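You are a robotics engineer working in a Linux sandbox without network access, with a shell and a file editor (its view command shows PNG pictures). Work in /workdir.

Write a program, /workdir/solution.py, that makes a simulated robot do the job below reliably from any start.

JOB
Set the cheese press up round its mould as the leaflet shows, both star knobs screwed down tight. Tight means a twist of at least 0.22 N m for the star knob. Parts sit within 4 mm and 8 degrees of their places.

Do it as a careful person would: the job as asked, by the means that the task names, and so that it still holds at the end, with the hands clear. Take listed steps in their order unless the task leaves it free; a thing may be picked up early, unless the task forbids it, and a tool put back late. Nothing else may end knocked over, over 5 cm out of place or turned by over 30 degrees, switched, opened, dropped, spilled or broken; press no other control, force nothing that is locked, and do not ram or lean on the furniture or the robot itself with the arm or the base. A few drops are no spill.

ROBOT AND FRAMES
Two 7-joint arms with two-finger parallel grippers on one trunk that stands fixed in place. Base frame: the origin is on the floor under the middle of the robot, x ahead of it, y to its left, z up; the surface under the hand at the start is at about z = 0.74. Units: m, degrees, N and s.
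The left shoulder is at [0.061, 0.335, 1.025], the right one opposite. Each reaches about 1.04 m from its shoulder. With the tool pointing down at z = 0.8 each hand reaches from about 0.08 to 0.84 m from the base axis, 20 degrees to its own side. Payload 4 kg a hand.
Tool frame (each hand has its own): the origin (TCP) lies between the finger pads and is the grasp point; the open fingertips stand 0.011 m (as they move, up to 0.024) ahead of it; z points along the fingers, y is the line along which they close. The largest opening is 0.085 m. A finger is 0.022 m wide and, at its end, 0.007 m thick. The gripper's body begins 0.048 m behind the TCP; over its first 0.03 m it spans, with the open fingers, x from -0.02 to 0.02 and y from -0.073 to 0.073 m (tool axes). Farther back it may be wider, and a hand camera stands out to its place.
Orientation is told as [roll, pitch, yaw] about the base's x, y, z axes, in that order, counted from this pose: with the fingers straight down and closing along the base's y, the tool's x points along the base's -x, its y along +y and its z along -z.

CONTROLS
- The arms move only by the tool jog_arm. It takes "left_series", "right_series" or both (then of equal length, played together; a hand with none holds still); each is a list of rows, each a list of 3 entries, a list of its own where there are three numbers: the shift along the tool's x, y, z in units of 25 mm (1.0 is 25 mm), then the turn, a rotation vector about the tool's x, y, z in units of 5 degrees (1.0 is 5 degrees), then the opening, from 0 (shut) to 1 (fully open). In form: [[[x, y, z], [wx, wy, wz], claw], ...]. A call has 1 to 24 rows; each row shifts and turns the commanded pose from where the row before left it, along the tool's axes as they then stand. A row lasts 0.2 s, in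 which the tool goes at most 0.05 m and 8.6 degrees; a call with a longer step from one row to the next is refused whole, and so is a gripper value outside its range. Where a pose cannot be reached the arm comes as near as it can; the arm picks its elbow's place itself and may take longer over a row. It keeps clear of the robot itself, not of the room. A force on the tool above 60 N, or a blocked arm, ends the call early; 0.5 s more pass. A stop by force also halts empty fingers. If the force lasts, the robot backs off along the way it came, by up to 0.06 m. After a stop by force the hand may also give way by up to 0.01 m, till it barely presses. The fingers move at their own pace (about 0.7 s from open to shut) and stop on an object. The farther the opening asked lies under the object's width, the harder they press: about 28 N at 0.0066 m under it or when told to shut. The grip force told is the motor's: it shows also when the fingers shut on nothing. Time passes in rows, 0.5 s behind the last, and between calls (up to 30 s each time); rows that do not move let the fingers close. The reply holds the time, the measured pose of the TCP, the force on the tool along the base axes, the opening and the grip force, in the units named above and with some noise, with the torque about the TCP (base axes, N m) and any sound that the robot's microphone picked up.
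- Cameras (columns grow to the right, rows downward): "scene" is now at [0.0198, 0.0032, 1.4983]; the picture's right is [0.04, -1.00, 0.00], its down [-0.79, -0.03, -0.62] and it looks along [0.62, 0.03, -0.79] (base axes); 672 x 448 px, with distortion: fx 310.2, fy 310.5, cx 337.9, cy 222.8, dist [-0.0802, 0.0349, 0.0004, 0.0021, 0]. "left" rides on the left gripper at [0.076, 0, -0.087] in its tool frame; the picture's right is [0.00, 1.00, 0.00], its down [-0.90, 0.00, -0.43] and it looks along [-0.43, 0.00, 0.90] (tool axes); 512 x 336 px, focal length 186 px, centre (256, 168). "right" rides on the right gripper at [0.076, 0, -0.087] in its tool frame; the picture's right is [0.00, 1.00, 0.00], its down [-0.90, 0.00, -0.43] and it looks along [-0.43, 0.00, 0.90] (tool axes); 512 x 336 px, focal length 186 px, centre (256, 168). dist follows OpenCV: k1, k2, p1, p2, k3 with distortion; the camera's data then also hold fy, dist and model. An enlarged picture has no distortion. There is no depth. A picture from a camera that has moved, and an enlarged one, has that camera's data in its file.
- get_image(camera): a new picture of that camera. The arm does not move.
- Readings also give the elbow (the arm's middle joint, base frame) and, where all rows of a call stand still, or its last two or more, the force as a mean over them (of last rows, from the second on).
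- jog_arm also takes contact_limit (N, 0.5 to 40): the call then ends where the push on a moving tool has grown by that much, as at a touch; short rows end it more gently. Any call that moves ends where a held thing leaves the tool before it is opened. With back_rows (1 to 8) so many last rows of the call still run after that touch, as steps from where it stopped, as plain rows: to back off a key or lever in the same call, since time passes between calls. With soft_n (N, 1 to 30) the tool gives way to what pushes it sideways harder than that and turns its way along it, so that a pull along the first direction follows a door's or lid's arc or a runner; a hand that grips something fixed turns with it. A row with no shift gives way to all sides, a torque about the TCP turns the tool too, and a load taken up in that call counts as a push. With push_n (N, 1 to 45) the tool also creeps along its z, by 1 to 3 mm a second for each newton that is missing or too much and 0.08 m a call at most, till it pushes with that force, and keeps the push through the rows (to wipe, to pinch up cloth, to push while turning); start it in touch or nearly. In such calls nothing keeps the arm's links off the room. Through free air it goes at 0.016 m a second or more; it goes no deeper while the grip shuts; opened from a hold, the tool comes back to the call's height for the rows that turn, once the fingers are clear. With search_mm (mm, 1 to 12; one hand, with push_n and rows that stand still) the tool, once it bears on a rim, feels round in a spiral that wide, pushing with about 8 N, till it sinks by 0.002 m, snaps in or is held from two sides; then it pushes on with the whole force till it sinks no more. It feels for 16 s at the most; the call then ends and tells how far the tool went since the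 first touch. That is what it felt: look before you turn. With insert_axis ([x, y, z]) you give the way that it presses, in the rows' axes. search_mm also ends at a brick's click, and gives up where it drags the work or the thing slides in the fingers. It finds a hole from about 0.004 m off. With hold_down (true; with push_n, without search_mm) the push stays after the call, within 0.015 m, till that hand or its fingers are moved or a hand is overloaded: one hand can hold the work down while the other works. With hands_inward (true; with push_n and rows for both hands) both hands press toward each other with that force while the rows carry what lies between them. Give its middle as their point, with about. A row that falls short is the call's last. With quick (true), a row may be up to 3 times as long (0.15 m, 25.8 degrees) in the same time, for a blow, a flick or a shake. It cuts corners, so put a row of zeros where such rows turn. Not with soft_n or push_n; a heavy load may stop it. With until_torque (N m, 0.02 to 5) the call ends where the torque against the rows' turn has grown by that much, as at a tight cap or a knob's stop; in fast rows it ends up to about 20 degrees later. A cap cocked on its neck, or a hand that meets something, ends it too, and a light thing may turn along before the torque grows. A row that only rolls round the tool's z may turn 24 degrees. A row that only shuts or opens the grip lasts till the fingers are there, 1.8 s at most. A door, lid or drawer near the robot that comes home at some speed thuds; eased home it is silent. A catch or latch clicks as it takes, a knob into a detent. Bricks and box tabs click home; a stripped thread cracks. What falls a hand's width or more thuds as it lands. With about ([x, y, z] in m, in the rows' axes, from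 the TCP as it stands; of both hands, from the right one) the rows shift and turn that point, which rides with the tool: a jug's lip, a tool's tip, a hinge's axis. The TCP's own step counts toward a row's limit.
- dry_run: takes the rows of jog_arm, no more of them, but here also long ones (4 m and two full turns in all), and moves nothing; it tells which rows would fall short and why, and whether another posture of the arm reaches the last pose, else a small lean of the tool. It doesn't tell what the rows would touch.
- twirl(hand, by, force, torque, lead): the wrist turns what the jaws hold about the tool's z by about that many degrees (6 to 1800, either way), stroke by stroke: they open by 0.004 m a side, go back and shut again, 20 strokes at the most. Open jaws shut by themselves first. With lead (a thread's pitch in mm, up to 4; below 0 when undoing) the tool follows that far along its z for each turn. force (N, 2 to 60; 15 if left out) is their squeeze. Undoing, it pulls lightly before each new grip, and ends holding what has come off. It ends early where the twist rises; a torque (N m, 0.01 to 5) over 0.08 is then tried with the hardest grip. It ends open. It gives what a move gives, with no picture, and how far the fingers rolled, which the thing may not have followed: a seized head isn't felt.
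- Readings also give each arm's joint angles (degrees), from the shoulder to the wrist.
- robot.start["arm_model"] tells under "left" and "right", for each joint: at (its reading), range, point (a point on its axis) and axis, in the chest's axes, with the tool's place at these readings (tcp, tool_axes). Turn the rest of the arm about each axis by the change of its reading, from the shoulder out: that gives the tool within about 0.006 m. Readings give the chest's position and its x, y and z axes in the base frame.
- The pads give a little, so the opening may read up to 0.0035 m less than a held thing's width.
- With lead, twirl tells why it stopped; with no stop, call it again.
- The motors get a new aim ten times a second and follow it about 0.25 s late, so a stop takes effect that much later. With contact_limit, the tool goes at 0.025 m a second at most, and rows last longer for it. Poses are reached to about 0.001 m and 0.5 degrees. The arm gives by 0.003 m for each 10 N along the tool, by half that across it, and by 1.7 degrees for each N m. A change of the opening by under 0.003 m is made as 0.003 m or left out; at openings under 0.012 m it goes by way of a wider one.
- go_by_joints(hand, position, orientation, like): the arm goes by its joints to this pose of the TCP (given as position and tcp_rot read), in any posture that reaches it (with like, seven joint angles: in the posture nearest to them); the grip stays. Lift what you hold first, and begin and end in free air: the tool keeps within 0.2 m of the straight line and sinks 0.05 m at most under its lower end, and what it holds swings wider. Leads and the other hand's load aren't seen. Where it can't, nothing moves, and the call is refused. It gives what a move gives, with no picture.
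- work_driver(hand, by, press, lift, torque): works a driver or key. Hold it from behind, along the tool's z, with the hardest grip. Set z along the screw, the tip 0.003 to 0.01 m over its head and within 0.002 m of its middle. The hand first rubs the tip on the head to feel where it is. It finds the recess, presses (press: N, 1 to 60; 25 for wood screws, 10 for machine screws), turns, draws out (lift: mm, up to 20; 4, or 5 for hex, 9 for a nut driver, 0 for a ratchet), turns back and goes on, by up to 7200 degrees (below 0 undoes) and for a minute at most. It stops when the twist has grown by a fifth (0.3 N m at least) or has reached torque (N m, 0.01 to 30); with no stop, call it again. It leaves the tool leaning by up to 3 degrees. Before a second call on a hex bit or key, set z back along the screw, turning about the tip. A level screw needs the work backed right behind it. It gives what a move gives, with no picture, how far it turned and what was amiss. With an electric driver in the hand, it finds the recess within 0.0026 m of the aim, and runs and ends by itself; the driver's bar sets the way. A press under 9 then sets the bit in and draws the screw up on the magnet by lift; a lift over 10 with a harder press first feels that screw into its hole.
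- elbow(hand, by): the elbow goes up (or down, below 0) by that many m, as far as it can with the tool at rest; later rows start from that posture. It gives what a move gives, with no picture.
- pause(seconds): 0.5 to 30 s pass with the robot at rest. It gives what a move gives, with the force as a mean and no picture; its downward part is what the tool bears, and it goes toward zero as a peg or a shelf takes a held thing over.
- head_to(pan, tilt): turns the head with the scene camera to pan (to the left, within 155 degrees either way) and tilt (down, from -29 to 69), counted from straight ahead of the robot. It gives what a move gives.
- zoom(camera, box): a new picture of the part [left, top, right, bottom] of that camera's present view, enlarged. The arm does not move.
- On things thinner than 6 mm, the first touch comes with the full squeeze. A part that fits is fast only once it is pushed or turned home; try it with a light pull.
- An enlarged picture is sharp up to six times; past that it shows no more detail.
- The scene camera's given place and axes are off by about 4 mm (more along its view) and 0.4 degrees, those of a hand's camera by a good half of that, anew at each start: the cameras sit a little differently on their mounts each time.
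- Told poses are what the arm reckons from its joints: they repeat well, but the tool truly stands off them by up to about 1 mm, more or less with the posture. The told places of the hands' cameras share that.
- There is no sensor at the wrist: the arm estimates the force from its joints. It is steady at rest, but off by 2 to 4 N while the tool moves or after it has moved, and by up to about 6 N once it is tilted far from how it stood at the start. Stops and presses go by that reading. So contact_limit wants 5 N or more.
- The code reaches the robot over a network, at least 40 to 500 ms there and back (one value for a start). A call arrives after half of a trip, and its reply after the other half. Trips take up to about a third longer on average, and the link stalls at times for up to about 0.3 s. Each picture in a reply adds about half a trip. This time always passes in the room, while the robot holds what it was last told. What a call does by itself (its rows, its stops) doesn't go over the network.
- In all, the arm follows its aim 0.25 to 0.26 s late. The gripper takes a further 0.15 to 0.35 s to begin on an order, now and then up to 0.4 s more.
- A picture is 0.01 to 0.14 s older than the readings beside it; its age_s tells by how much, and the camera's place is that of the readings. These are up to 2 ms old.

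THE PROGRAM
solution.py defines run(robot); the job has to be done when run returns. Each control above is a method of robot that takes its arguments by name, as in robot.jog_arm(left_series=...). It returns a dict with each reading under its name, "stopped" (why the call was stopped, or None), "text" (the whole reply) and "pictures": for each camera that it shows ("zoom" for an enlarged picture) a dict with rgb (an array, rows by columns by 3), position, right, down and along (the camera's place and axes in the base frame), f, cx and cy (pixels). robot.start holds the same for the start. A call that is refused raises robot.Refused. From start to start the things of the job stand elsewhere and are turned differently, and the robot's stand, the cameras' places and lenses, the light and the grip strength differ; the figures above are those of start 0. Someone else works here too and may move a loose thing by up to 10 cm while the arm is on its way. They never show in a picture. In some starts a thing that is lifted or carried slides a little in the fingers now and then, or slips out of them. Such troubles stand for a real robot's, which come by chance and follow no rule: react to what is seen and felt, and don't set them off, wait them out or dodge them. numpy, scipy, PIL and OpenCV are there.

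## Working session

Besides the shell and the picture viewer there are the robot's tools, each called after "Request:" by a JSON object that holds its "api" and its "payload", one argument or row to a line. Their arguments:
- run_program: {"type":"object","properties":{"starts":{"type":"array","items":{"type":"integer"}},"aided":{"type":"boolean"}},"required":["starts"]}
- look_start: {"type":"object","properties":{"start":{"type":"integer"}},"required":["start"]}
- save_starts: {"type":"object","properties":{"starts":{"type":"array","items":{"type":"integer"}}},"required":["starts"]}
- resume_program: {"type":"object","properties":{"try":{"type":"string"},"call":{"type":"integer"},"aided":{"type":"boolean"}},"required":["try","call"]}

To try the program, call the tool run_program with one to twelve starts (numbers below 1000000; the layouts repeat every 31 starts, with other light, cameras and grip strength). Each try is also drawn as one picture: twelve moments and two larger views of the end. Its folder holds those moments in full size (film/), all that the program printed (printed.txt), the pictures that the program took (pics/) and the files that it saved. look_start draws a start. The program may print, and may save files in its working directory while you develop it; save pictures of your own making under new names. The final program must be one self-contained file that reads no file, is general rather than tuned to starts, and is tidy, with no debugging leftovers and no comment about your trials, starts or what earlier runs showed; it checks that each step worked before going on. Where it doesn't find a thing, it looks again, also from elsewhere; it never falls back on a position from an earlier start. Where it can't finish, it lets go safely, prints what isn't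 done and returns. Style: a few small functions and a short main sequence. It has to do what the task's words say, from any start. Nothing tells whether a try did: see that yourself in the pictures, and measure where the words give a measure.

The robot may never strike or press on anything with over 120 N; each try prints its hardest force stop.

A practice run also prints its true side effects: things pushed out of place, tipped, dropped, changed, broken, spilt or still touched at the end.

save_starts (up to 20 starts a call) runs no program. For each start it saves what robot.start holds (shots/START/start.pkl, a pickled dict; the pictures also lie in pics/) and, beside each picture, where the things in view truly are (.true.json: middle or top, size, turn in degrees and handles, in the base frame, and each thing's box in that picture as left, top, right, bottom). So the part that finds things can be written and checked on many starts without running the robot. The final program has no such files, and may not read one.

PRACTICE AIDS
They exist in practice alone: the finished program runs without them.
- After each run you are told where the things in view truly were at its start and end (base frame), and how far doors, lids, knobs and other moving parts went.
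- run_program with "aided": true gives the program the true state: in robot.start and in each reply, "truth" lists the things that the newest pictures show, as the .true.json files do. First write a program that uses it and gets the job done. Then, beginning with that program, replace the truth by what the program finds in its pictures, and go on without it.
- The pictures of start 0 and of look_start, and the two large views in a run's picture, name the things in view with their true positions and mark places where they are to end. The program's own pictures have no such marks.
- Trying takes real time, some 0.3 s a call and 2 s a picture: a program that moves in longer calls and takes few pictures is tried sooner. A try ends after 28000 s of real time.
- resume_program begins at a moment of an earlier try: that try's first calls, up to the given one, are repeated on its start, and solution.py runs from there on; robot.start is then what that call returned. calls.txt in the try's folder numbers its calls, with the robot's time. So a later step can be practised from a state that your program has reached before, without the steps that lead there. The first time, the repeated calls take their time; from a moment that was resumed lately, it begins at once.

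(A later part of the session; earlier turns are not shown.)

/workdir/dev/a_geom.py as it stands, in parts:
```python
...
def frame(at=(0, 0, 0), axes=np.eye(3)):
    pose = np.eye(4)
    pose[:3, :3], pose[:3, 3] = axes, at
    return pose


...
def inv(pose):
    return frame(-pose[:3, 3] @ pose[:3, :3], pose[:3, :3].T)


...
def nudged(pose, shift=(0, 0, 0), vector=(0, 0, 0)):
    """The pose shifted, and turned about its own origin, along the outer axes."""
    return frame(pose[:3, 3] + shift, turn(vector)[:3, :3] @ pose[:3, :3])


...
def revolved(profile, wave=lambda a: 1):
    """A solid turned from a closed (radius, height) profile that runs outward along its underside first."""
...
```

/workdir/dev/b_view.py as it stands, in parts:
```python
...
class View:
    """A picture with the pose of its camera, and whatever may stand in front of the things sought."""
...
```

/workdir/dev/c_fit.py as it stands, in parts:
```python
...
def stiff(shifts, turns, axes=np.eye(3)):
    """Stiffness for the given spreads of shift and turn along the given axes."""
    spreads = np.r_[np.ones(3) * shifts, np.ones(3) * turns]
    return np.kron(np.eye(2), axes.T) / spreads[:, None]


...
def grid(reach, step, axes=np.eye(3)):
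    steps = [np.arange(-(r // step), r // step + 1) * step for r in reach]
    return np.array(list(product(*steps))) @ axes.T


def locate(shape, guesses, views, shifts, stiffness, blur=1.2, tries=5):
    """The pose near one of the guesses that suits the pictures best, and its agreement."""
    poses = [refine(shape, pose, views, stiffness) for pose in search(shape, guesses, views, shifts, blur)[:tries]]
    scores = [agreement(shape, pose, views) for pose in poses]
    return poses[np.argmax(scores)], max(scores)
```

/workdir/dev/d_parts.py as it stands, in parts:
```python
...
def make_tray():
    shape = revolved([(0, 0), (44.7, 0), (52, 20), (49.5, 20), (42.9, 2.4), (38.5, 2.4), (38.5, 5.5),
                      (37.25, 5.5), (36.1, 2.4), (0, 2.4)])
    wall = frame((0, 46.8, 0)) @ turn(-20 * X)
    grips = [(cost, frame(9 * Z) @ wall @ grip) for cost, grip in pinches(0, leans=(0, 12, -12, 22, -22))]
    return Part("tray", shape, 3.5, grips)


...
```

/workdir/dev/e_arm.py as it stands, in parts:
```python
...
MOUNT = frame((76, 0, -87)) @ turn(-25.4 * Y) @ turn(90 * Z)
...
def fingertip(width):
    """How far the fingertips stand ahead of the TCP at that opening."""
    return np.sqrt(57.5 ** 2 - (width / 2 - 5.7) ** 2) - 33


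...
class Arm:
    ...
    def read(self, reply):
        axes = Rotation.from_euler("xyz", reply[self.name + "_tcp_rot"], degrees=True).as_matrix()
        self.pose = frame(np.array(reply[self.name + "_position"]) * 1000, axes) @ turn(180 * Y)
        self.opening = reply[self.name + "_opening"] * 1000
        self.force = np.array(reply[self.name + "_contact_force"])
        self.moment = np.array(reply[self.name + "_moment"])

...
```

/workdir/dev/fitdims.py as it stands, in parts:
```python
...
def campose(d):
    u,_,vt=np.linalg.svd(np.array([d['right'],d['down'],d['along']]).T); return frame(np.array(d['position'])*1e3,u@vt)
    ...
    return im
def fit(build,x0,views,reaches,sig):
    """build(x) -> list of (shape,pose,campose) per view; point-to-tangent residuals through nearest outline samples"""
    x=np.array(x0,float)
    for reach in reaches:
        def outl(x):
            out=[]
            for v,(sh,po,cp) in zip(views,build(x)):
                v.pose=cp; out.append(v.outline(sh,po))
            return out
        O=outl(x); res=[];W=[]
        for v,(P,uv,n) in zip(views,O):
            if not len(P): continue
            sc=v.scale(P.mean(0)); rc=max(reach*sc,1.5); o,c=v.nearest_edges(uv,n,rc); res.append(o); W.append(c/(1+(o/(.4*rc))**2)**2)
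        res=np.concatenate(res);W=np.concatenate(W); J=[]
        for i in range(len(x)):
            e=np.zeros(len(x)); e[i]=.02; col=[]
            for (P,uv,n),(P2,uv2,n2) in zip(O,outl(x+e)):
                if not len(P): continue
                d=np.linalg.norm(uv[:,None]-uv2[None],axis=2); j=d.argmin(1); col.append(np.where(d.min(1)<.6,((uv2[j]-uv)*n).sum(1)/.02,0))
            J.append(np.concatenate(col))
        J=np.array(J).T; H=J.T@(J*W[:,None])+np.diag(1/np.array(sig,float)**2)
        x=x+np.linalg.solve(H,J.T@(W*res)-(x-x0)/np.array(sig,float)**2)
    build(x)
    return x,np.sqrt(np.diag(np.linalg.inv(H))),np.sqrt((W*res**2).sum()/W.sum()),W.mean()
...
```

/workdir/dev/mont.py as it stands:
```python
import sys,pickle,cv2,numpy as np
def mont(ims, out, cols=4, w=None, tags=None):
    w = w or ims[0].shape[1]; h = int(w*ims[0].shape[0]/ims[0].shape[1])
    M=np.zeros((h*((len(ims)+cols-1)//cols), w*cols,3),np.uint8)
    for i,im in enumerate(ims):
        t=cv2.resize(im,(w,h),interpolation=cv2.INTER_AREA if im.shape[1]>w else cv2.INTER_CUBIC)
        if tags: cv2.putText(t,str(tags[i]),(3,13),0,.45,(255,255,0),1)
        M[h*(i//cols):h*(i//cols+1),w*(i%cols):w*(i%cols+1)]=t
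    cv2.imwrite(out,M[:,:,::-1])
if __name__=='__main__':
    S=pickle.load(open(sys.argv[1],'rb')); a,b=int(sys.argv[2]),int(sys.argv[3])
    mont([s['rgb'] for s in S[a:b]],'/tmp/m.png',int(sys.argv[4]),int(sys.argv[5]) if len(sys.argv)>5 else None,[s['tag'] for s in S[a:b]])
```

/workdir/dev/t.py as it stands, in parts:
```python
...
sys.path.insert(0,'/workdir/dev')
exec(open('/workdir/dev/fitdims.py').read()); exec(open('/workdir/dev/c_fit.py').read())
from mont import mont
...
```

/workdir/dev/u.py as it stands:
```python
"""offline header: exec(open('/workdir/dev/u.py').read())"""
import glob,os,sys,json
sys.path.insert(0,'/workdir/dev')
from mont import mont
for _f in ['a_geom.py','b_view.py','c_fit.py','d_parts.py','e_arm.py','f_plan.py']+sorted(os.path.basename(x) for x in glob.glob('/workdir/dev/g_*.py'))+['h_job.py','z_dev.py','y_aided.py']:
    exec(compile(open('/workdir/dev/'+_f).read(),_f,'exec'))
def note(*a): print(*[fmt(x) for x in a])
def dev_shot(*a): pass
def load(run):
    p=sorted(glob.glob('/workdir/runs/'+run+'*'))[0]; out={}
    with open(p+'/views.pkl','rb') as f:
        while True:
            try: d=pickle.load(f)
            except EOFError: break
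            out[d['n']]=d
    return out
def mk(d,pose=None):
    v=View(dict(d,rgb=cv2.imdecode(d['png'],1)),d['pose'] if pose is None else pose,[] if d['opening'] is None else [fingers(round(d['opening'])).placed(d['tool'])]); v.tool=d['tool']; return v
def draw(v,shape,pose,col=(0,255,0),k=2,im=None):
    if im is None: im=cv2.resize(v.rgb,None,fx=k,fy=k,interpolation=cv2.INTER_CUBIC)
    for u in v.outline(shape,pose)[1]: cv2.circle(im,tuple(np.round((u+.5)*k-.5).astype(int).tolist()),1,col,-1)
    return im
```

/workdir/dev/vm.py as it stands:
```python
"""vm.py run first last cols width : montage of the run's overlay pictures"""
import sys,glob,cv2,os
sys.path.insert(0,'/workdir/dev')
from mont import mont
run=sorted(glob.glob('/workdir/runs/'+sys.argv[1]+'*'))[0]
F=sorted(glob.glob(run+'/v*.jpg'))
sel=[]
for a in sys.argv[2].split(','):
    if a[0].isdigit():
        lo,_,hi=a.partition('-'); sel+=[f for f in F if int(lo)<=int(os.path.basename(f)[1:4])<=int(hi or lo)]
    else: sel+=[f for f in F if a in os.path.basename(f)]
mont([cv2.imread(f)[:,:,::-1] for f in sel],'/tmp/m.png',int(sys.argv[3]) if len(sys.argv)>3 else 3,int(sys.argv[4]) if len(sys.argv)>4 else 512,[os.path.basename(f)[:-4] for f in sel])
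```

```bash
cd /workdir; cut -c1-220 runs/010_start10/log.txt; python3 dev/vm.py 010 held,host,seated 4 480
```

```text
[0 r2 c1] calibrated left 0.87 [-3.09  3.1   1.76  0.13  0.02 -0.1 ]
[8 r11 c1] calibrated right 0.90 [-0.54 -0.84  2.87  0.17 -0.07 -0.11]
[20 r24 c2] plan tray 2.99 (left 20.00 -15.00 60.00)
[35 r39 c3] inspect tray 0.43 [619.02  74.82 750.3 ] [-0.18 -0.21 -0.  ]
[35 r40 c3] plan tray 2.99 (left 20.00 -30.00 60.00)
[50 r59 c3] grip tray 4.60 [ 1.3 -0.2  2.8]
[60 r87 c5] held tray 0.34 [-1.22 -0.02  0.77  6.24 -0.17 -0.11] 3.50
[60 r90 c5] host base 0.42 [-0.82 -0.68  0.    0.   -0.    0.  ] [-0.68  0.82  0.  ]
[73 r116 c5]   STOP left jog_arm stopped in row 14 (left hand): the force on the tool changed by as much as was asked; the comma [535.5 -81.2 801.8] [ 1.9 -0.4  2.7]
[73 r116 c5] lowered [ 0.28 -0.09 -0.05 -0.18 -0.31 -0.01] [0.  1.6 1.5] [ 1.9 -0.4  2.7] [0.31 0.36 0.04]
[78 r125 c5] seated tray 0.30 [-1.28 -0.58  0.25  1.21 -0.06  0.01] [-0.77  0.83 20.55] 1.10
[78 r125 c6] plan mould 0.00 (right 0.00 -90.00 -45.00)
[98 r147 c6] inspect mould 0.51 [ 628.74 -295.27  750.82] [ 0.08  0.05 -0.  ]
[98 r147 c6] plan mould 0.00 (right 0.00 -90.00 -45.00)
[113 r170 c6] grip mould 70.00 [1.4 1.5 0.3]
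[121 r190 c7] held mould 0.68 [-0.    0.04 -0.09 -0.16  0.16  0.  ] 70.00
[121 r193 c8] host tray 0.44 [-1.49  2.3   0.   -0.    0.    0.  ] [ 1.52  2.32 20.55]
[133 r215 c8]   STOP right jog_arm stopped in row 11 (right hand): the force on the tool changed by as much as was asked; the comm [ 582.2 -109.3  818.9] [ 1.5 -0.3  0.9]
[133 r215 c8] lowered [ 0.31 -0.13  3.11 -0.08 -0.    0.2 ] [ 1.3  1.3 -0.5] [ 1.5 -0.3  0.9] [-0.13  0.29 -0.08]
[137 r225 c8] seated mould 0.64 [-0.83 -0.51 -0.02 -0.5  -0.07 -0.  ] [ 0.81  2.84 25.5 ] 0.59
[137 r226 c8] plan follower 0.79 (right 0.00 -26.00 -15.00)
[149 r238 c9] inspect follower 0.39 [ 599.82 -399.35  750.76] [-0.67 -0.32 -0.  ]
[149 r239 c10] plan follower 0.79 (right 0.00 -26.00 -15.00)
[164 r256 c10] grip follower 19.90 [ 1.   0.7 -0.3]
[173 r276 c11] held follower 0.62 [-0.36  0.01  0.72 -0.08  0.41  0.  ] 19.90
[173 r278 c11] host mould 0.57 [-0.25  0.21  0.    0.    0.   -0.  ] [ 1.02  3.09 25.5 ]
[186 r299 c11]   STOP right jog_arm stopped in row 18 (right hand): the force on the tool changed by as much as was asked; the comm [ 582.  -109.9  844.6] [0.3 0.  2.3]
[186 r299 c11] lowered [ 0.44 -0.1   2.85 -0.32 -0.13 -0.3 ] [ 1.   0.4 -0.4] [0.3 0.  2.3] [ 0.03  0.26 -0.03]
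[191 r307 c11] seated follower 0.59 [-0.99  0.35 -0.57  0.14 -0.29  0.  ] [ 1.04  3.55 53.98] 0.46
[191 r308 c12] plan pusher block 2.38 (left 12.00 -75.00 -90.00)
[211 r329 c12] inspect pusher block 0.46 [642.85 268.74 750.29] [0.7  0.49 0.  ]
[211 r330 c13] plan pusher block 2.38 (left 12.00 -75.00 -90.00)
[227 r349 c13] grip pusher block 39.90 [ 1.7 -0.8  1.4]
[237 r369 c14] held pusher block 0.70 [ 0.07 -0.02  0.11  0.23  0.51  0.07] 39.50
[237 r371 c14] host follower 0.45 [ 1.05  0.26  0.    0.   -0.    0.  ] [ 1.31  2.51 53.98]
[250 r394 c14]   STOP left jog_arm stopped in row 18 (left hand): the force on the tool changed by as much as was asked; the comma [ 582.1 -108.   853.2] [1.5 0.5 2.6]
[250 r394 c14] lowered [ 0.38 -0.61  2.9   0.19  0.35  0.08] [ 1.6 -2.1  1. ] [1.5 0.5 2.6] [0.17 0.16 0.09]
[254 r402 c14] seated pusher block 0.53 [-0.57  0.01  1.43  1.04 -0.29 -0.01] [ 0.84  2.94 64.02] 1.23
[254 r404 c16] plan pale bar 4.47 (right 12.00 90.00 -90.00)
[278 r427 c16] inspect pale bar 0.66 [ 481.24 -110.8   757.46] [0.18 0.79 0.02]
[278 r429 c18] plan pale bar 4.49 (right 0.00 90.02 90.00)
[295 r452 c18] grip pale bar 28.00 [0.8 0.8 0.9]
[300 r467 c18] held pale bar 0.30 [ 1.85  0.   -0.64 -0.06  3.93 -0.05] 28.00
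[300 r471 c18] host base 0.49 [ 0.06 -0.46 -0.    0.   -0.    0.15] [-0.46 -0.06 -0.  ]
[312 r496 c18]   STOP right jog_arm stopped in row 7 (right hand): the force on the tool changed by as much as was asked; the comma [584.2 -71.1 945.4] [1.  0.2 0. ]
[312 r496 c18] lowered [ 0.04  0.78 76.36  0.33  0.34  0.08] [ 0.3  1.3 -0.4] [1.  0.2 0. ] [-0.24  0.21 -0.02]
[312 r496 c18] TROUBLE the pale bar does not go in
```

View /tmp/m.png

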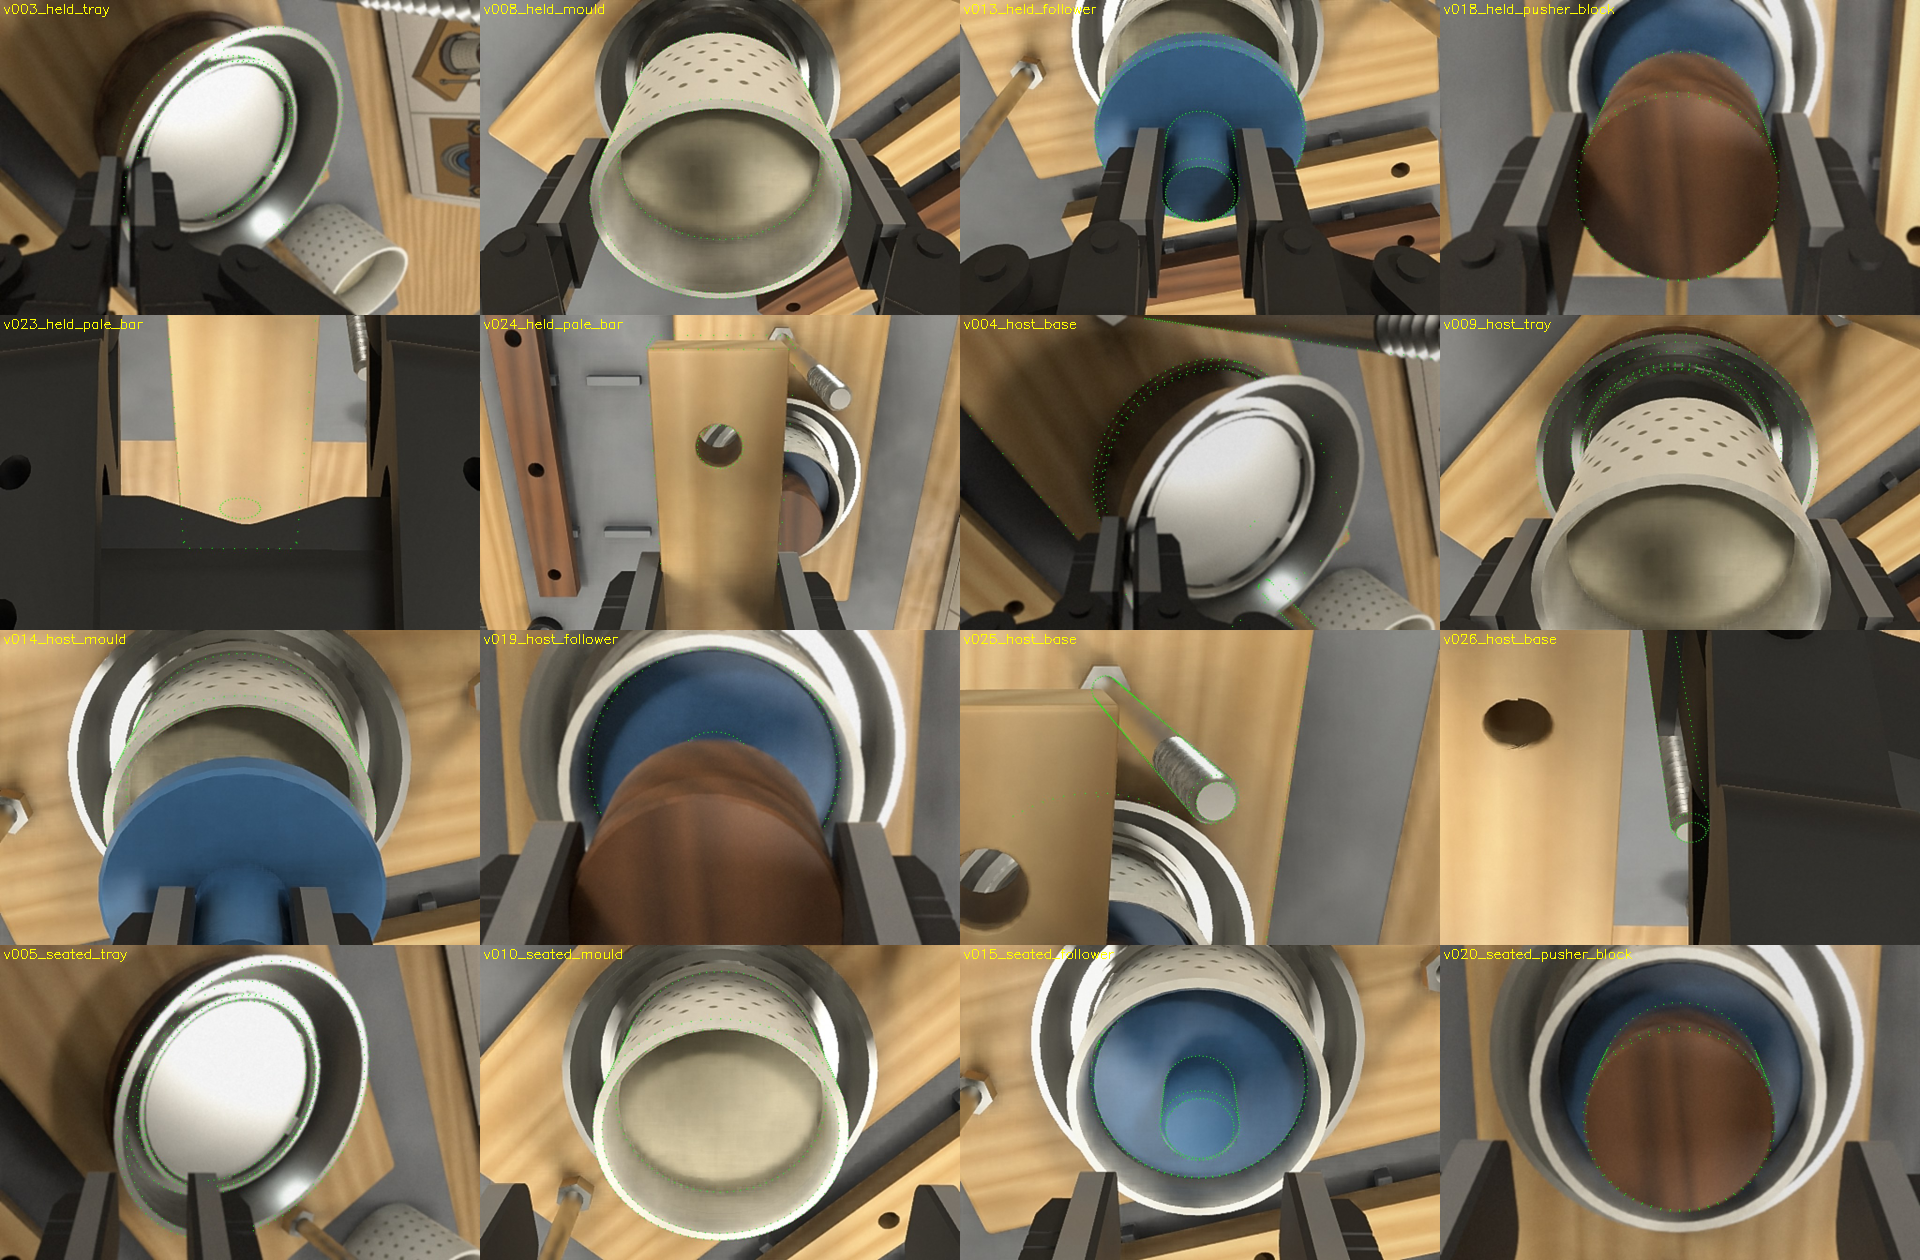

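```bash
cd /workdir && sed -n 40,68p runs/010_start10/calls.txt | paste - - - -; cat > /tmp/o.py <<'E'
exec(open('/workdir/dev/u.py').read())
D=load('010'); tray=make_tray()
ims=[]
for n in (1,2,5,9):
    v=mk(D[n]); ims.append(cv2.resize(v.rgb,None,fx=2,fy=2,interpolation=cv2.INTER_CUBIC))
S=pickle.load(open('runs/004_start0/shots.pkl','rb'))
ims+=[cv2.resize(s['rgb'],None,fx=2,fy=2,interpolation=cv2.INTER_CUBIC) for s in (S[0],S[2])]
mont(ims,'/tmp/m.png',2,900)
E
python3 /tmp/o.py
```

```text
40 97.5 s jog_arm	41 97.9 s zoom	42 102.5 s jog_arm	43 105.4 s jog_arm
44 106.8 s jog_arm	45 108.0 s jog_arm	46 109.3 s jog_arm	47 110.5 s jog_arm
48 113.1 s jog_arm	49 115.0 s jog_arm	50 121.1 s jog_arm	51 121.4 s zoom
52 122.3 s zoom	53 124.4 s jog_arm	54 125.7 s jog_arm	55 126.9 s jog_arm
56 128.2 s jog_arm	57 129.5 s jog_arm	58 132.6 s jog_arm	59 134.7 s jog_arm
60 137.3 s jog_arm	61 137.7 s zoom	62 144.6 s jog_arm	63 145.0 s zoom
64 148.9 s jog_arm	65 149.3 s zoom	66 153.4 s jog_arm	67 156.3 s jog_arm
68 157.6 s jog_arm			
```

View /tmp/m.png

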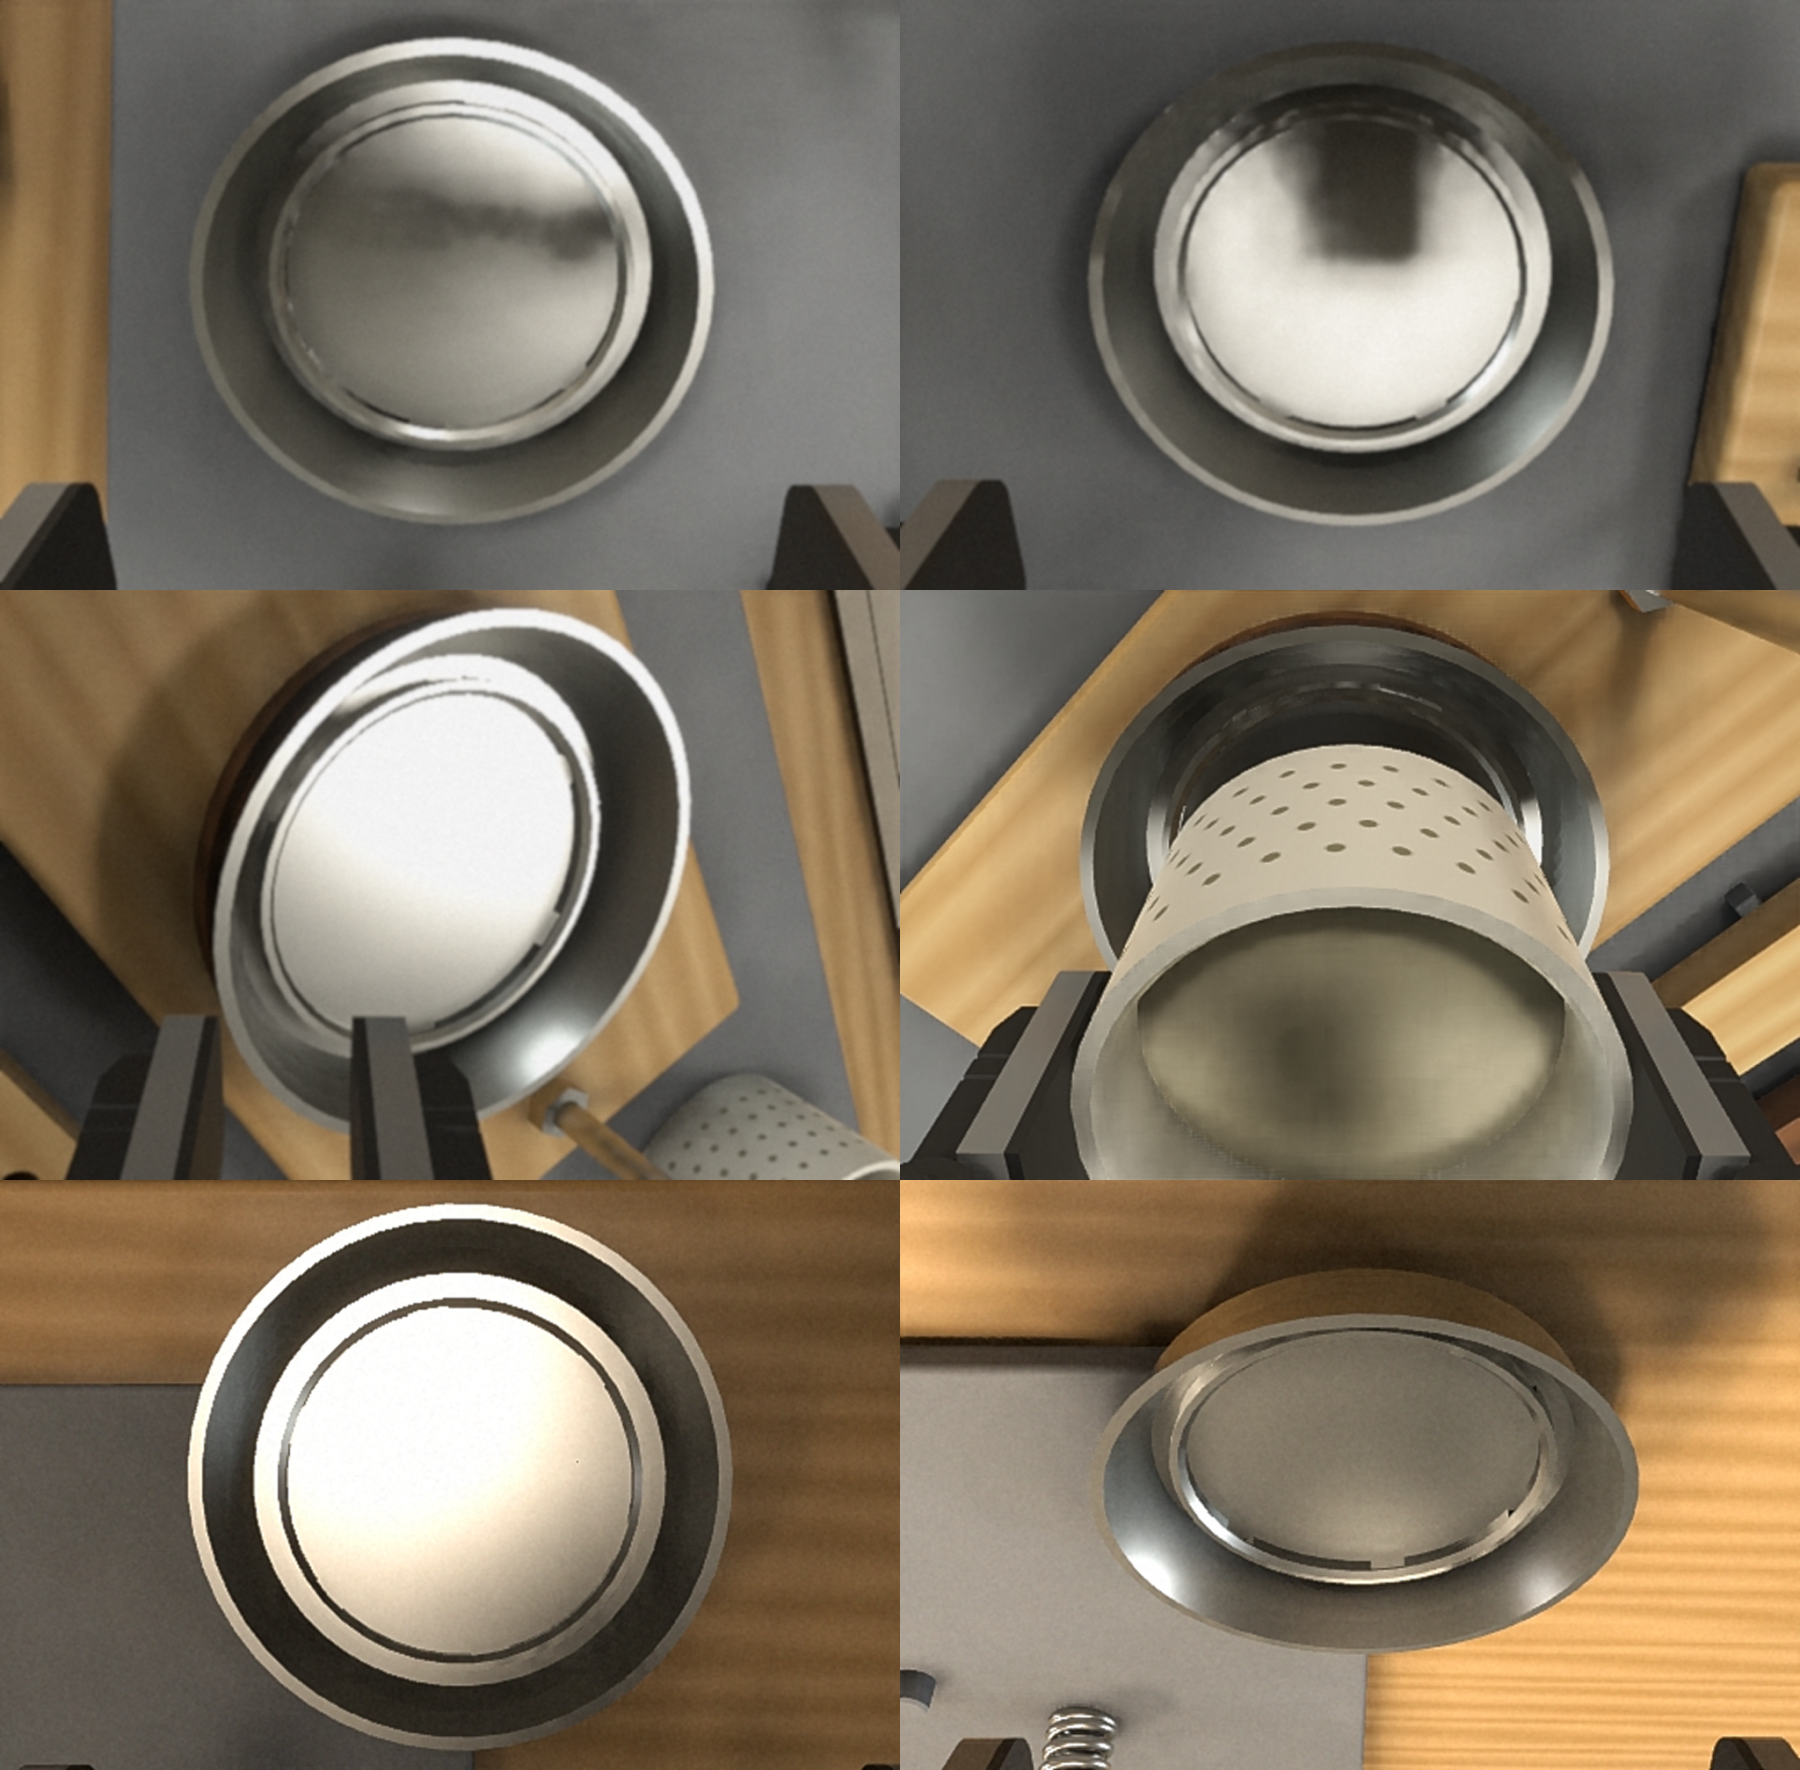

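```bash
cd /workdir && cat > /tmp/o.py <<'E'
exec(open('/workdir/dev/u.py').read())
src=open('/workdir/dev/fitdims.py').read(); exec(src[src.index('def fit('):])
D=load('010'); tray=make_tray()
cal=pickle.load(open('dev/cal006.pkl','rb'))
S=pickle.load(open('runs/004_start0/shots.pkl','rb'))
views=[mk(D[n]) for n in (1,2,5,3)]; P=[D[n]['fits'][0] for n in (1,2,5)]
pin=frame((fingertip(3.5)-7)*Z); P.append(D[3]['fits'][0]@inv(pin)@inv(tray.grips[0][1]@frame(-fingertip(3.5)*Z)))
for s in S[:3]:
    m,e=cal[(0,s['cam'])]; views.append(View(s,nudged(campose(s),-e)@inv(MOUNT)@m))
    p,sc=locate(tray.shape,[frame((466,377,750))],[views[-1]],grid((4,4,2),1),stiff(5,1)); P.append(p); print(p[:3,3],sc)
cams=[v.pose for v in views]
def shp(ri,fl,re,a,b,c,top,rb): return revolved([(0,0),(rb,0),(52,20),(ri,20),(re,fl),(a,fl),(a,top),(b,top),(c,fl),(0,fl)])
for fl in (2.4,4,5):
    def build(x):
        sh=shp(*x[:8]); return [(sh,nudged(p,x[8+5*i:11+5*i],[*x[11+5*i:13+5*i],0]),c) for i,(p,c) in enumerate(zip(P,cams))]
    k=1-(fl-2.4)/190
    x0=[49.5,fl,42.9*k,38.5*k,37.25*k,36.1*k,fl+3,44.7]+[0]*5*len(P)
    x,sd,rms,w=fit(build,x0,views,[1,.7,.5,.4,.3,.3],[.3,1,.5,.5,.5,.5,1,.5]+[.5,.5,.5,.2,.2]*2+[1,1,1,1,1]*2+[.5,.5,.5,.2,.2]*3)
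    print(x[:8],rms,w,x[8:].reshape(-1,5)[:,2])
B=build(x); mont([draw(v,sh,po) for v,(sh,po,cp) in zip(views,B)][1:],'/tmp/m.png',2,900)
E
python3 /tmp/o.py; grep -n "25[0-9]\.[0-9] s" runs/010_start10/calls.txt
```

```text
111:111 251.7 s jog_arm
112:112 254.4 s jog_arm
113:113 254.8 s zoomTraceback (most recent call last):
  File "/tmp/o.py", line 9, in <module>
    m,e=cal[(0,s['cam'])]; views.append(View(s,nudged(campose(s),-e)@inv(MOUNT)@m))
                                                      ^^^^^^^
NameError: name 'campose' is not defined
```

```bash
cd /workdir && sed -i 's/campose(s)/camera_pose(s)/' /tmp/o.py && python3 /tmp/o.py
```

```text
[465.23 376.44 750.25] 0.7285764575287357
[465.52 376.68 749.67] 0.5030773458507759
[465.44 376.78 749.31] 0.49247174350629774
[49.31  3.27 42.71 38.56 37.34 35.89  5.34 44.64] 0.2944807698587689 0.40830780473145445 [-0.24 -0.1   0.33 -0.05  0.17  0.31  0.12]
[49.31  4.15 42.5  38.28 36.96 35.52  7.59 44.59] 0.28737863119373114 0.43293270617947444 [-0.23 -0.    0.23  0.33  0.24  0.29  0.09]
[49.31  4.55 42.41 38.37 36.83 35.45  8.41 44.6 ] 0.2682483133516771 0.4679193435115335 [-0.28 -0.03 -0.18  0.01  0.23  0.37  0.18]
```

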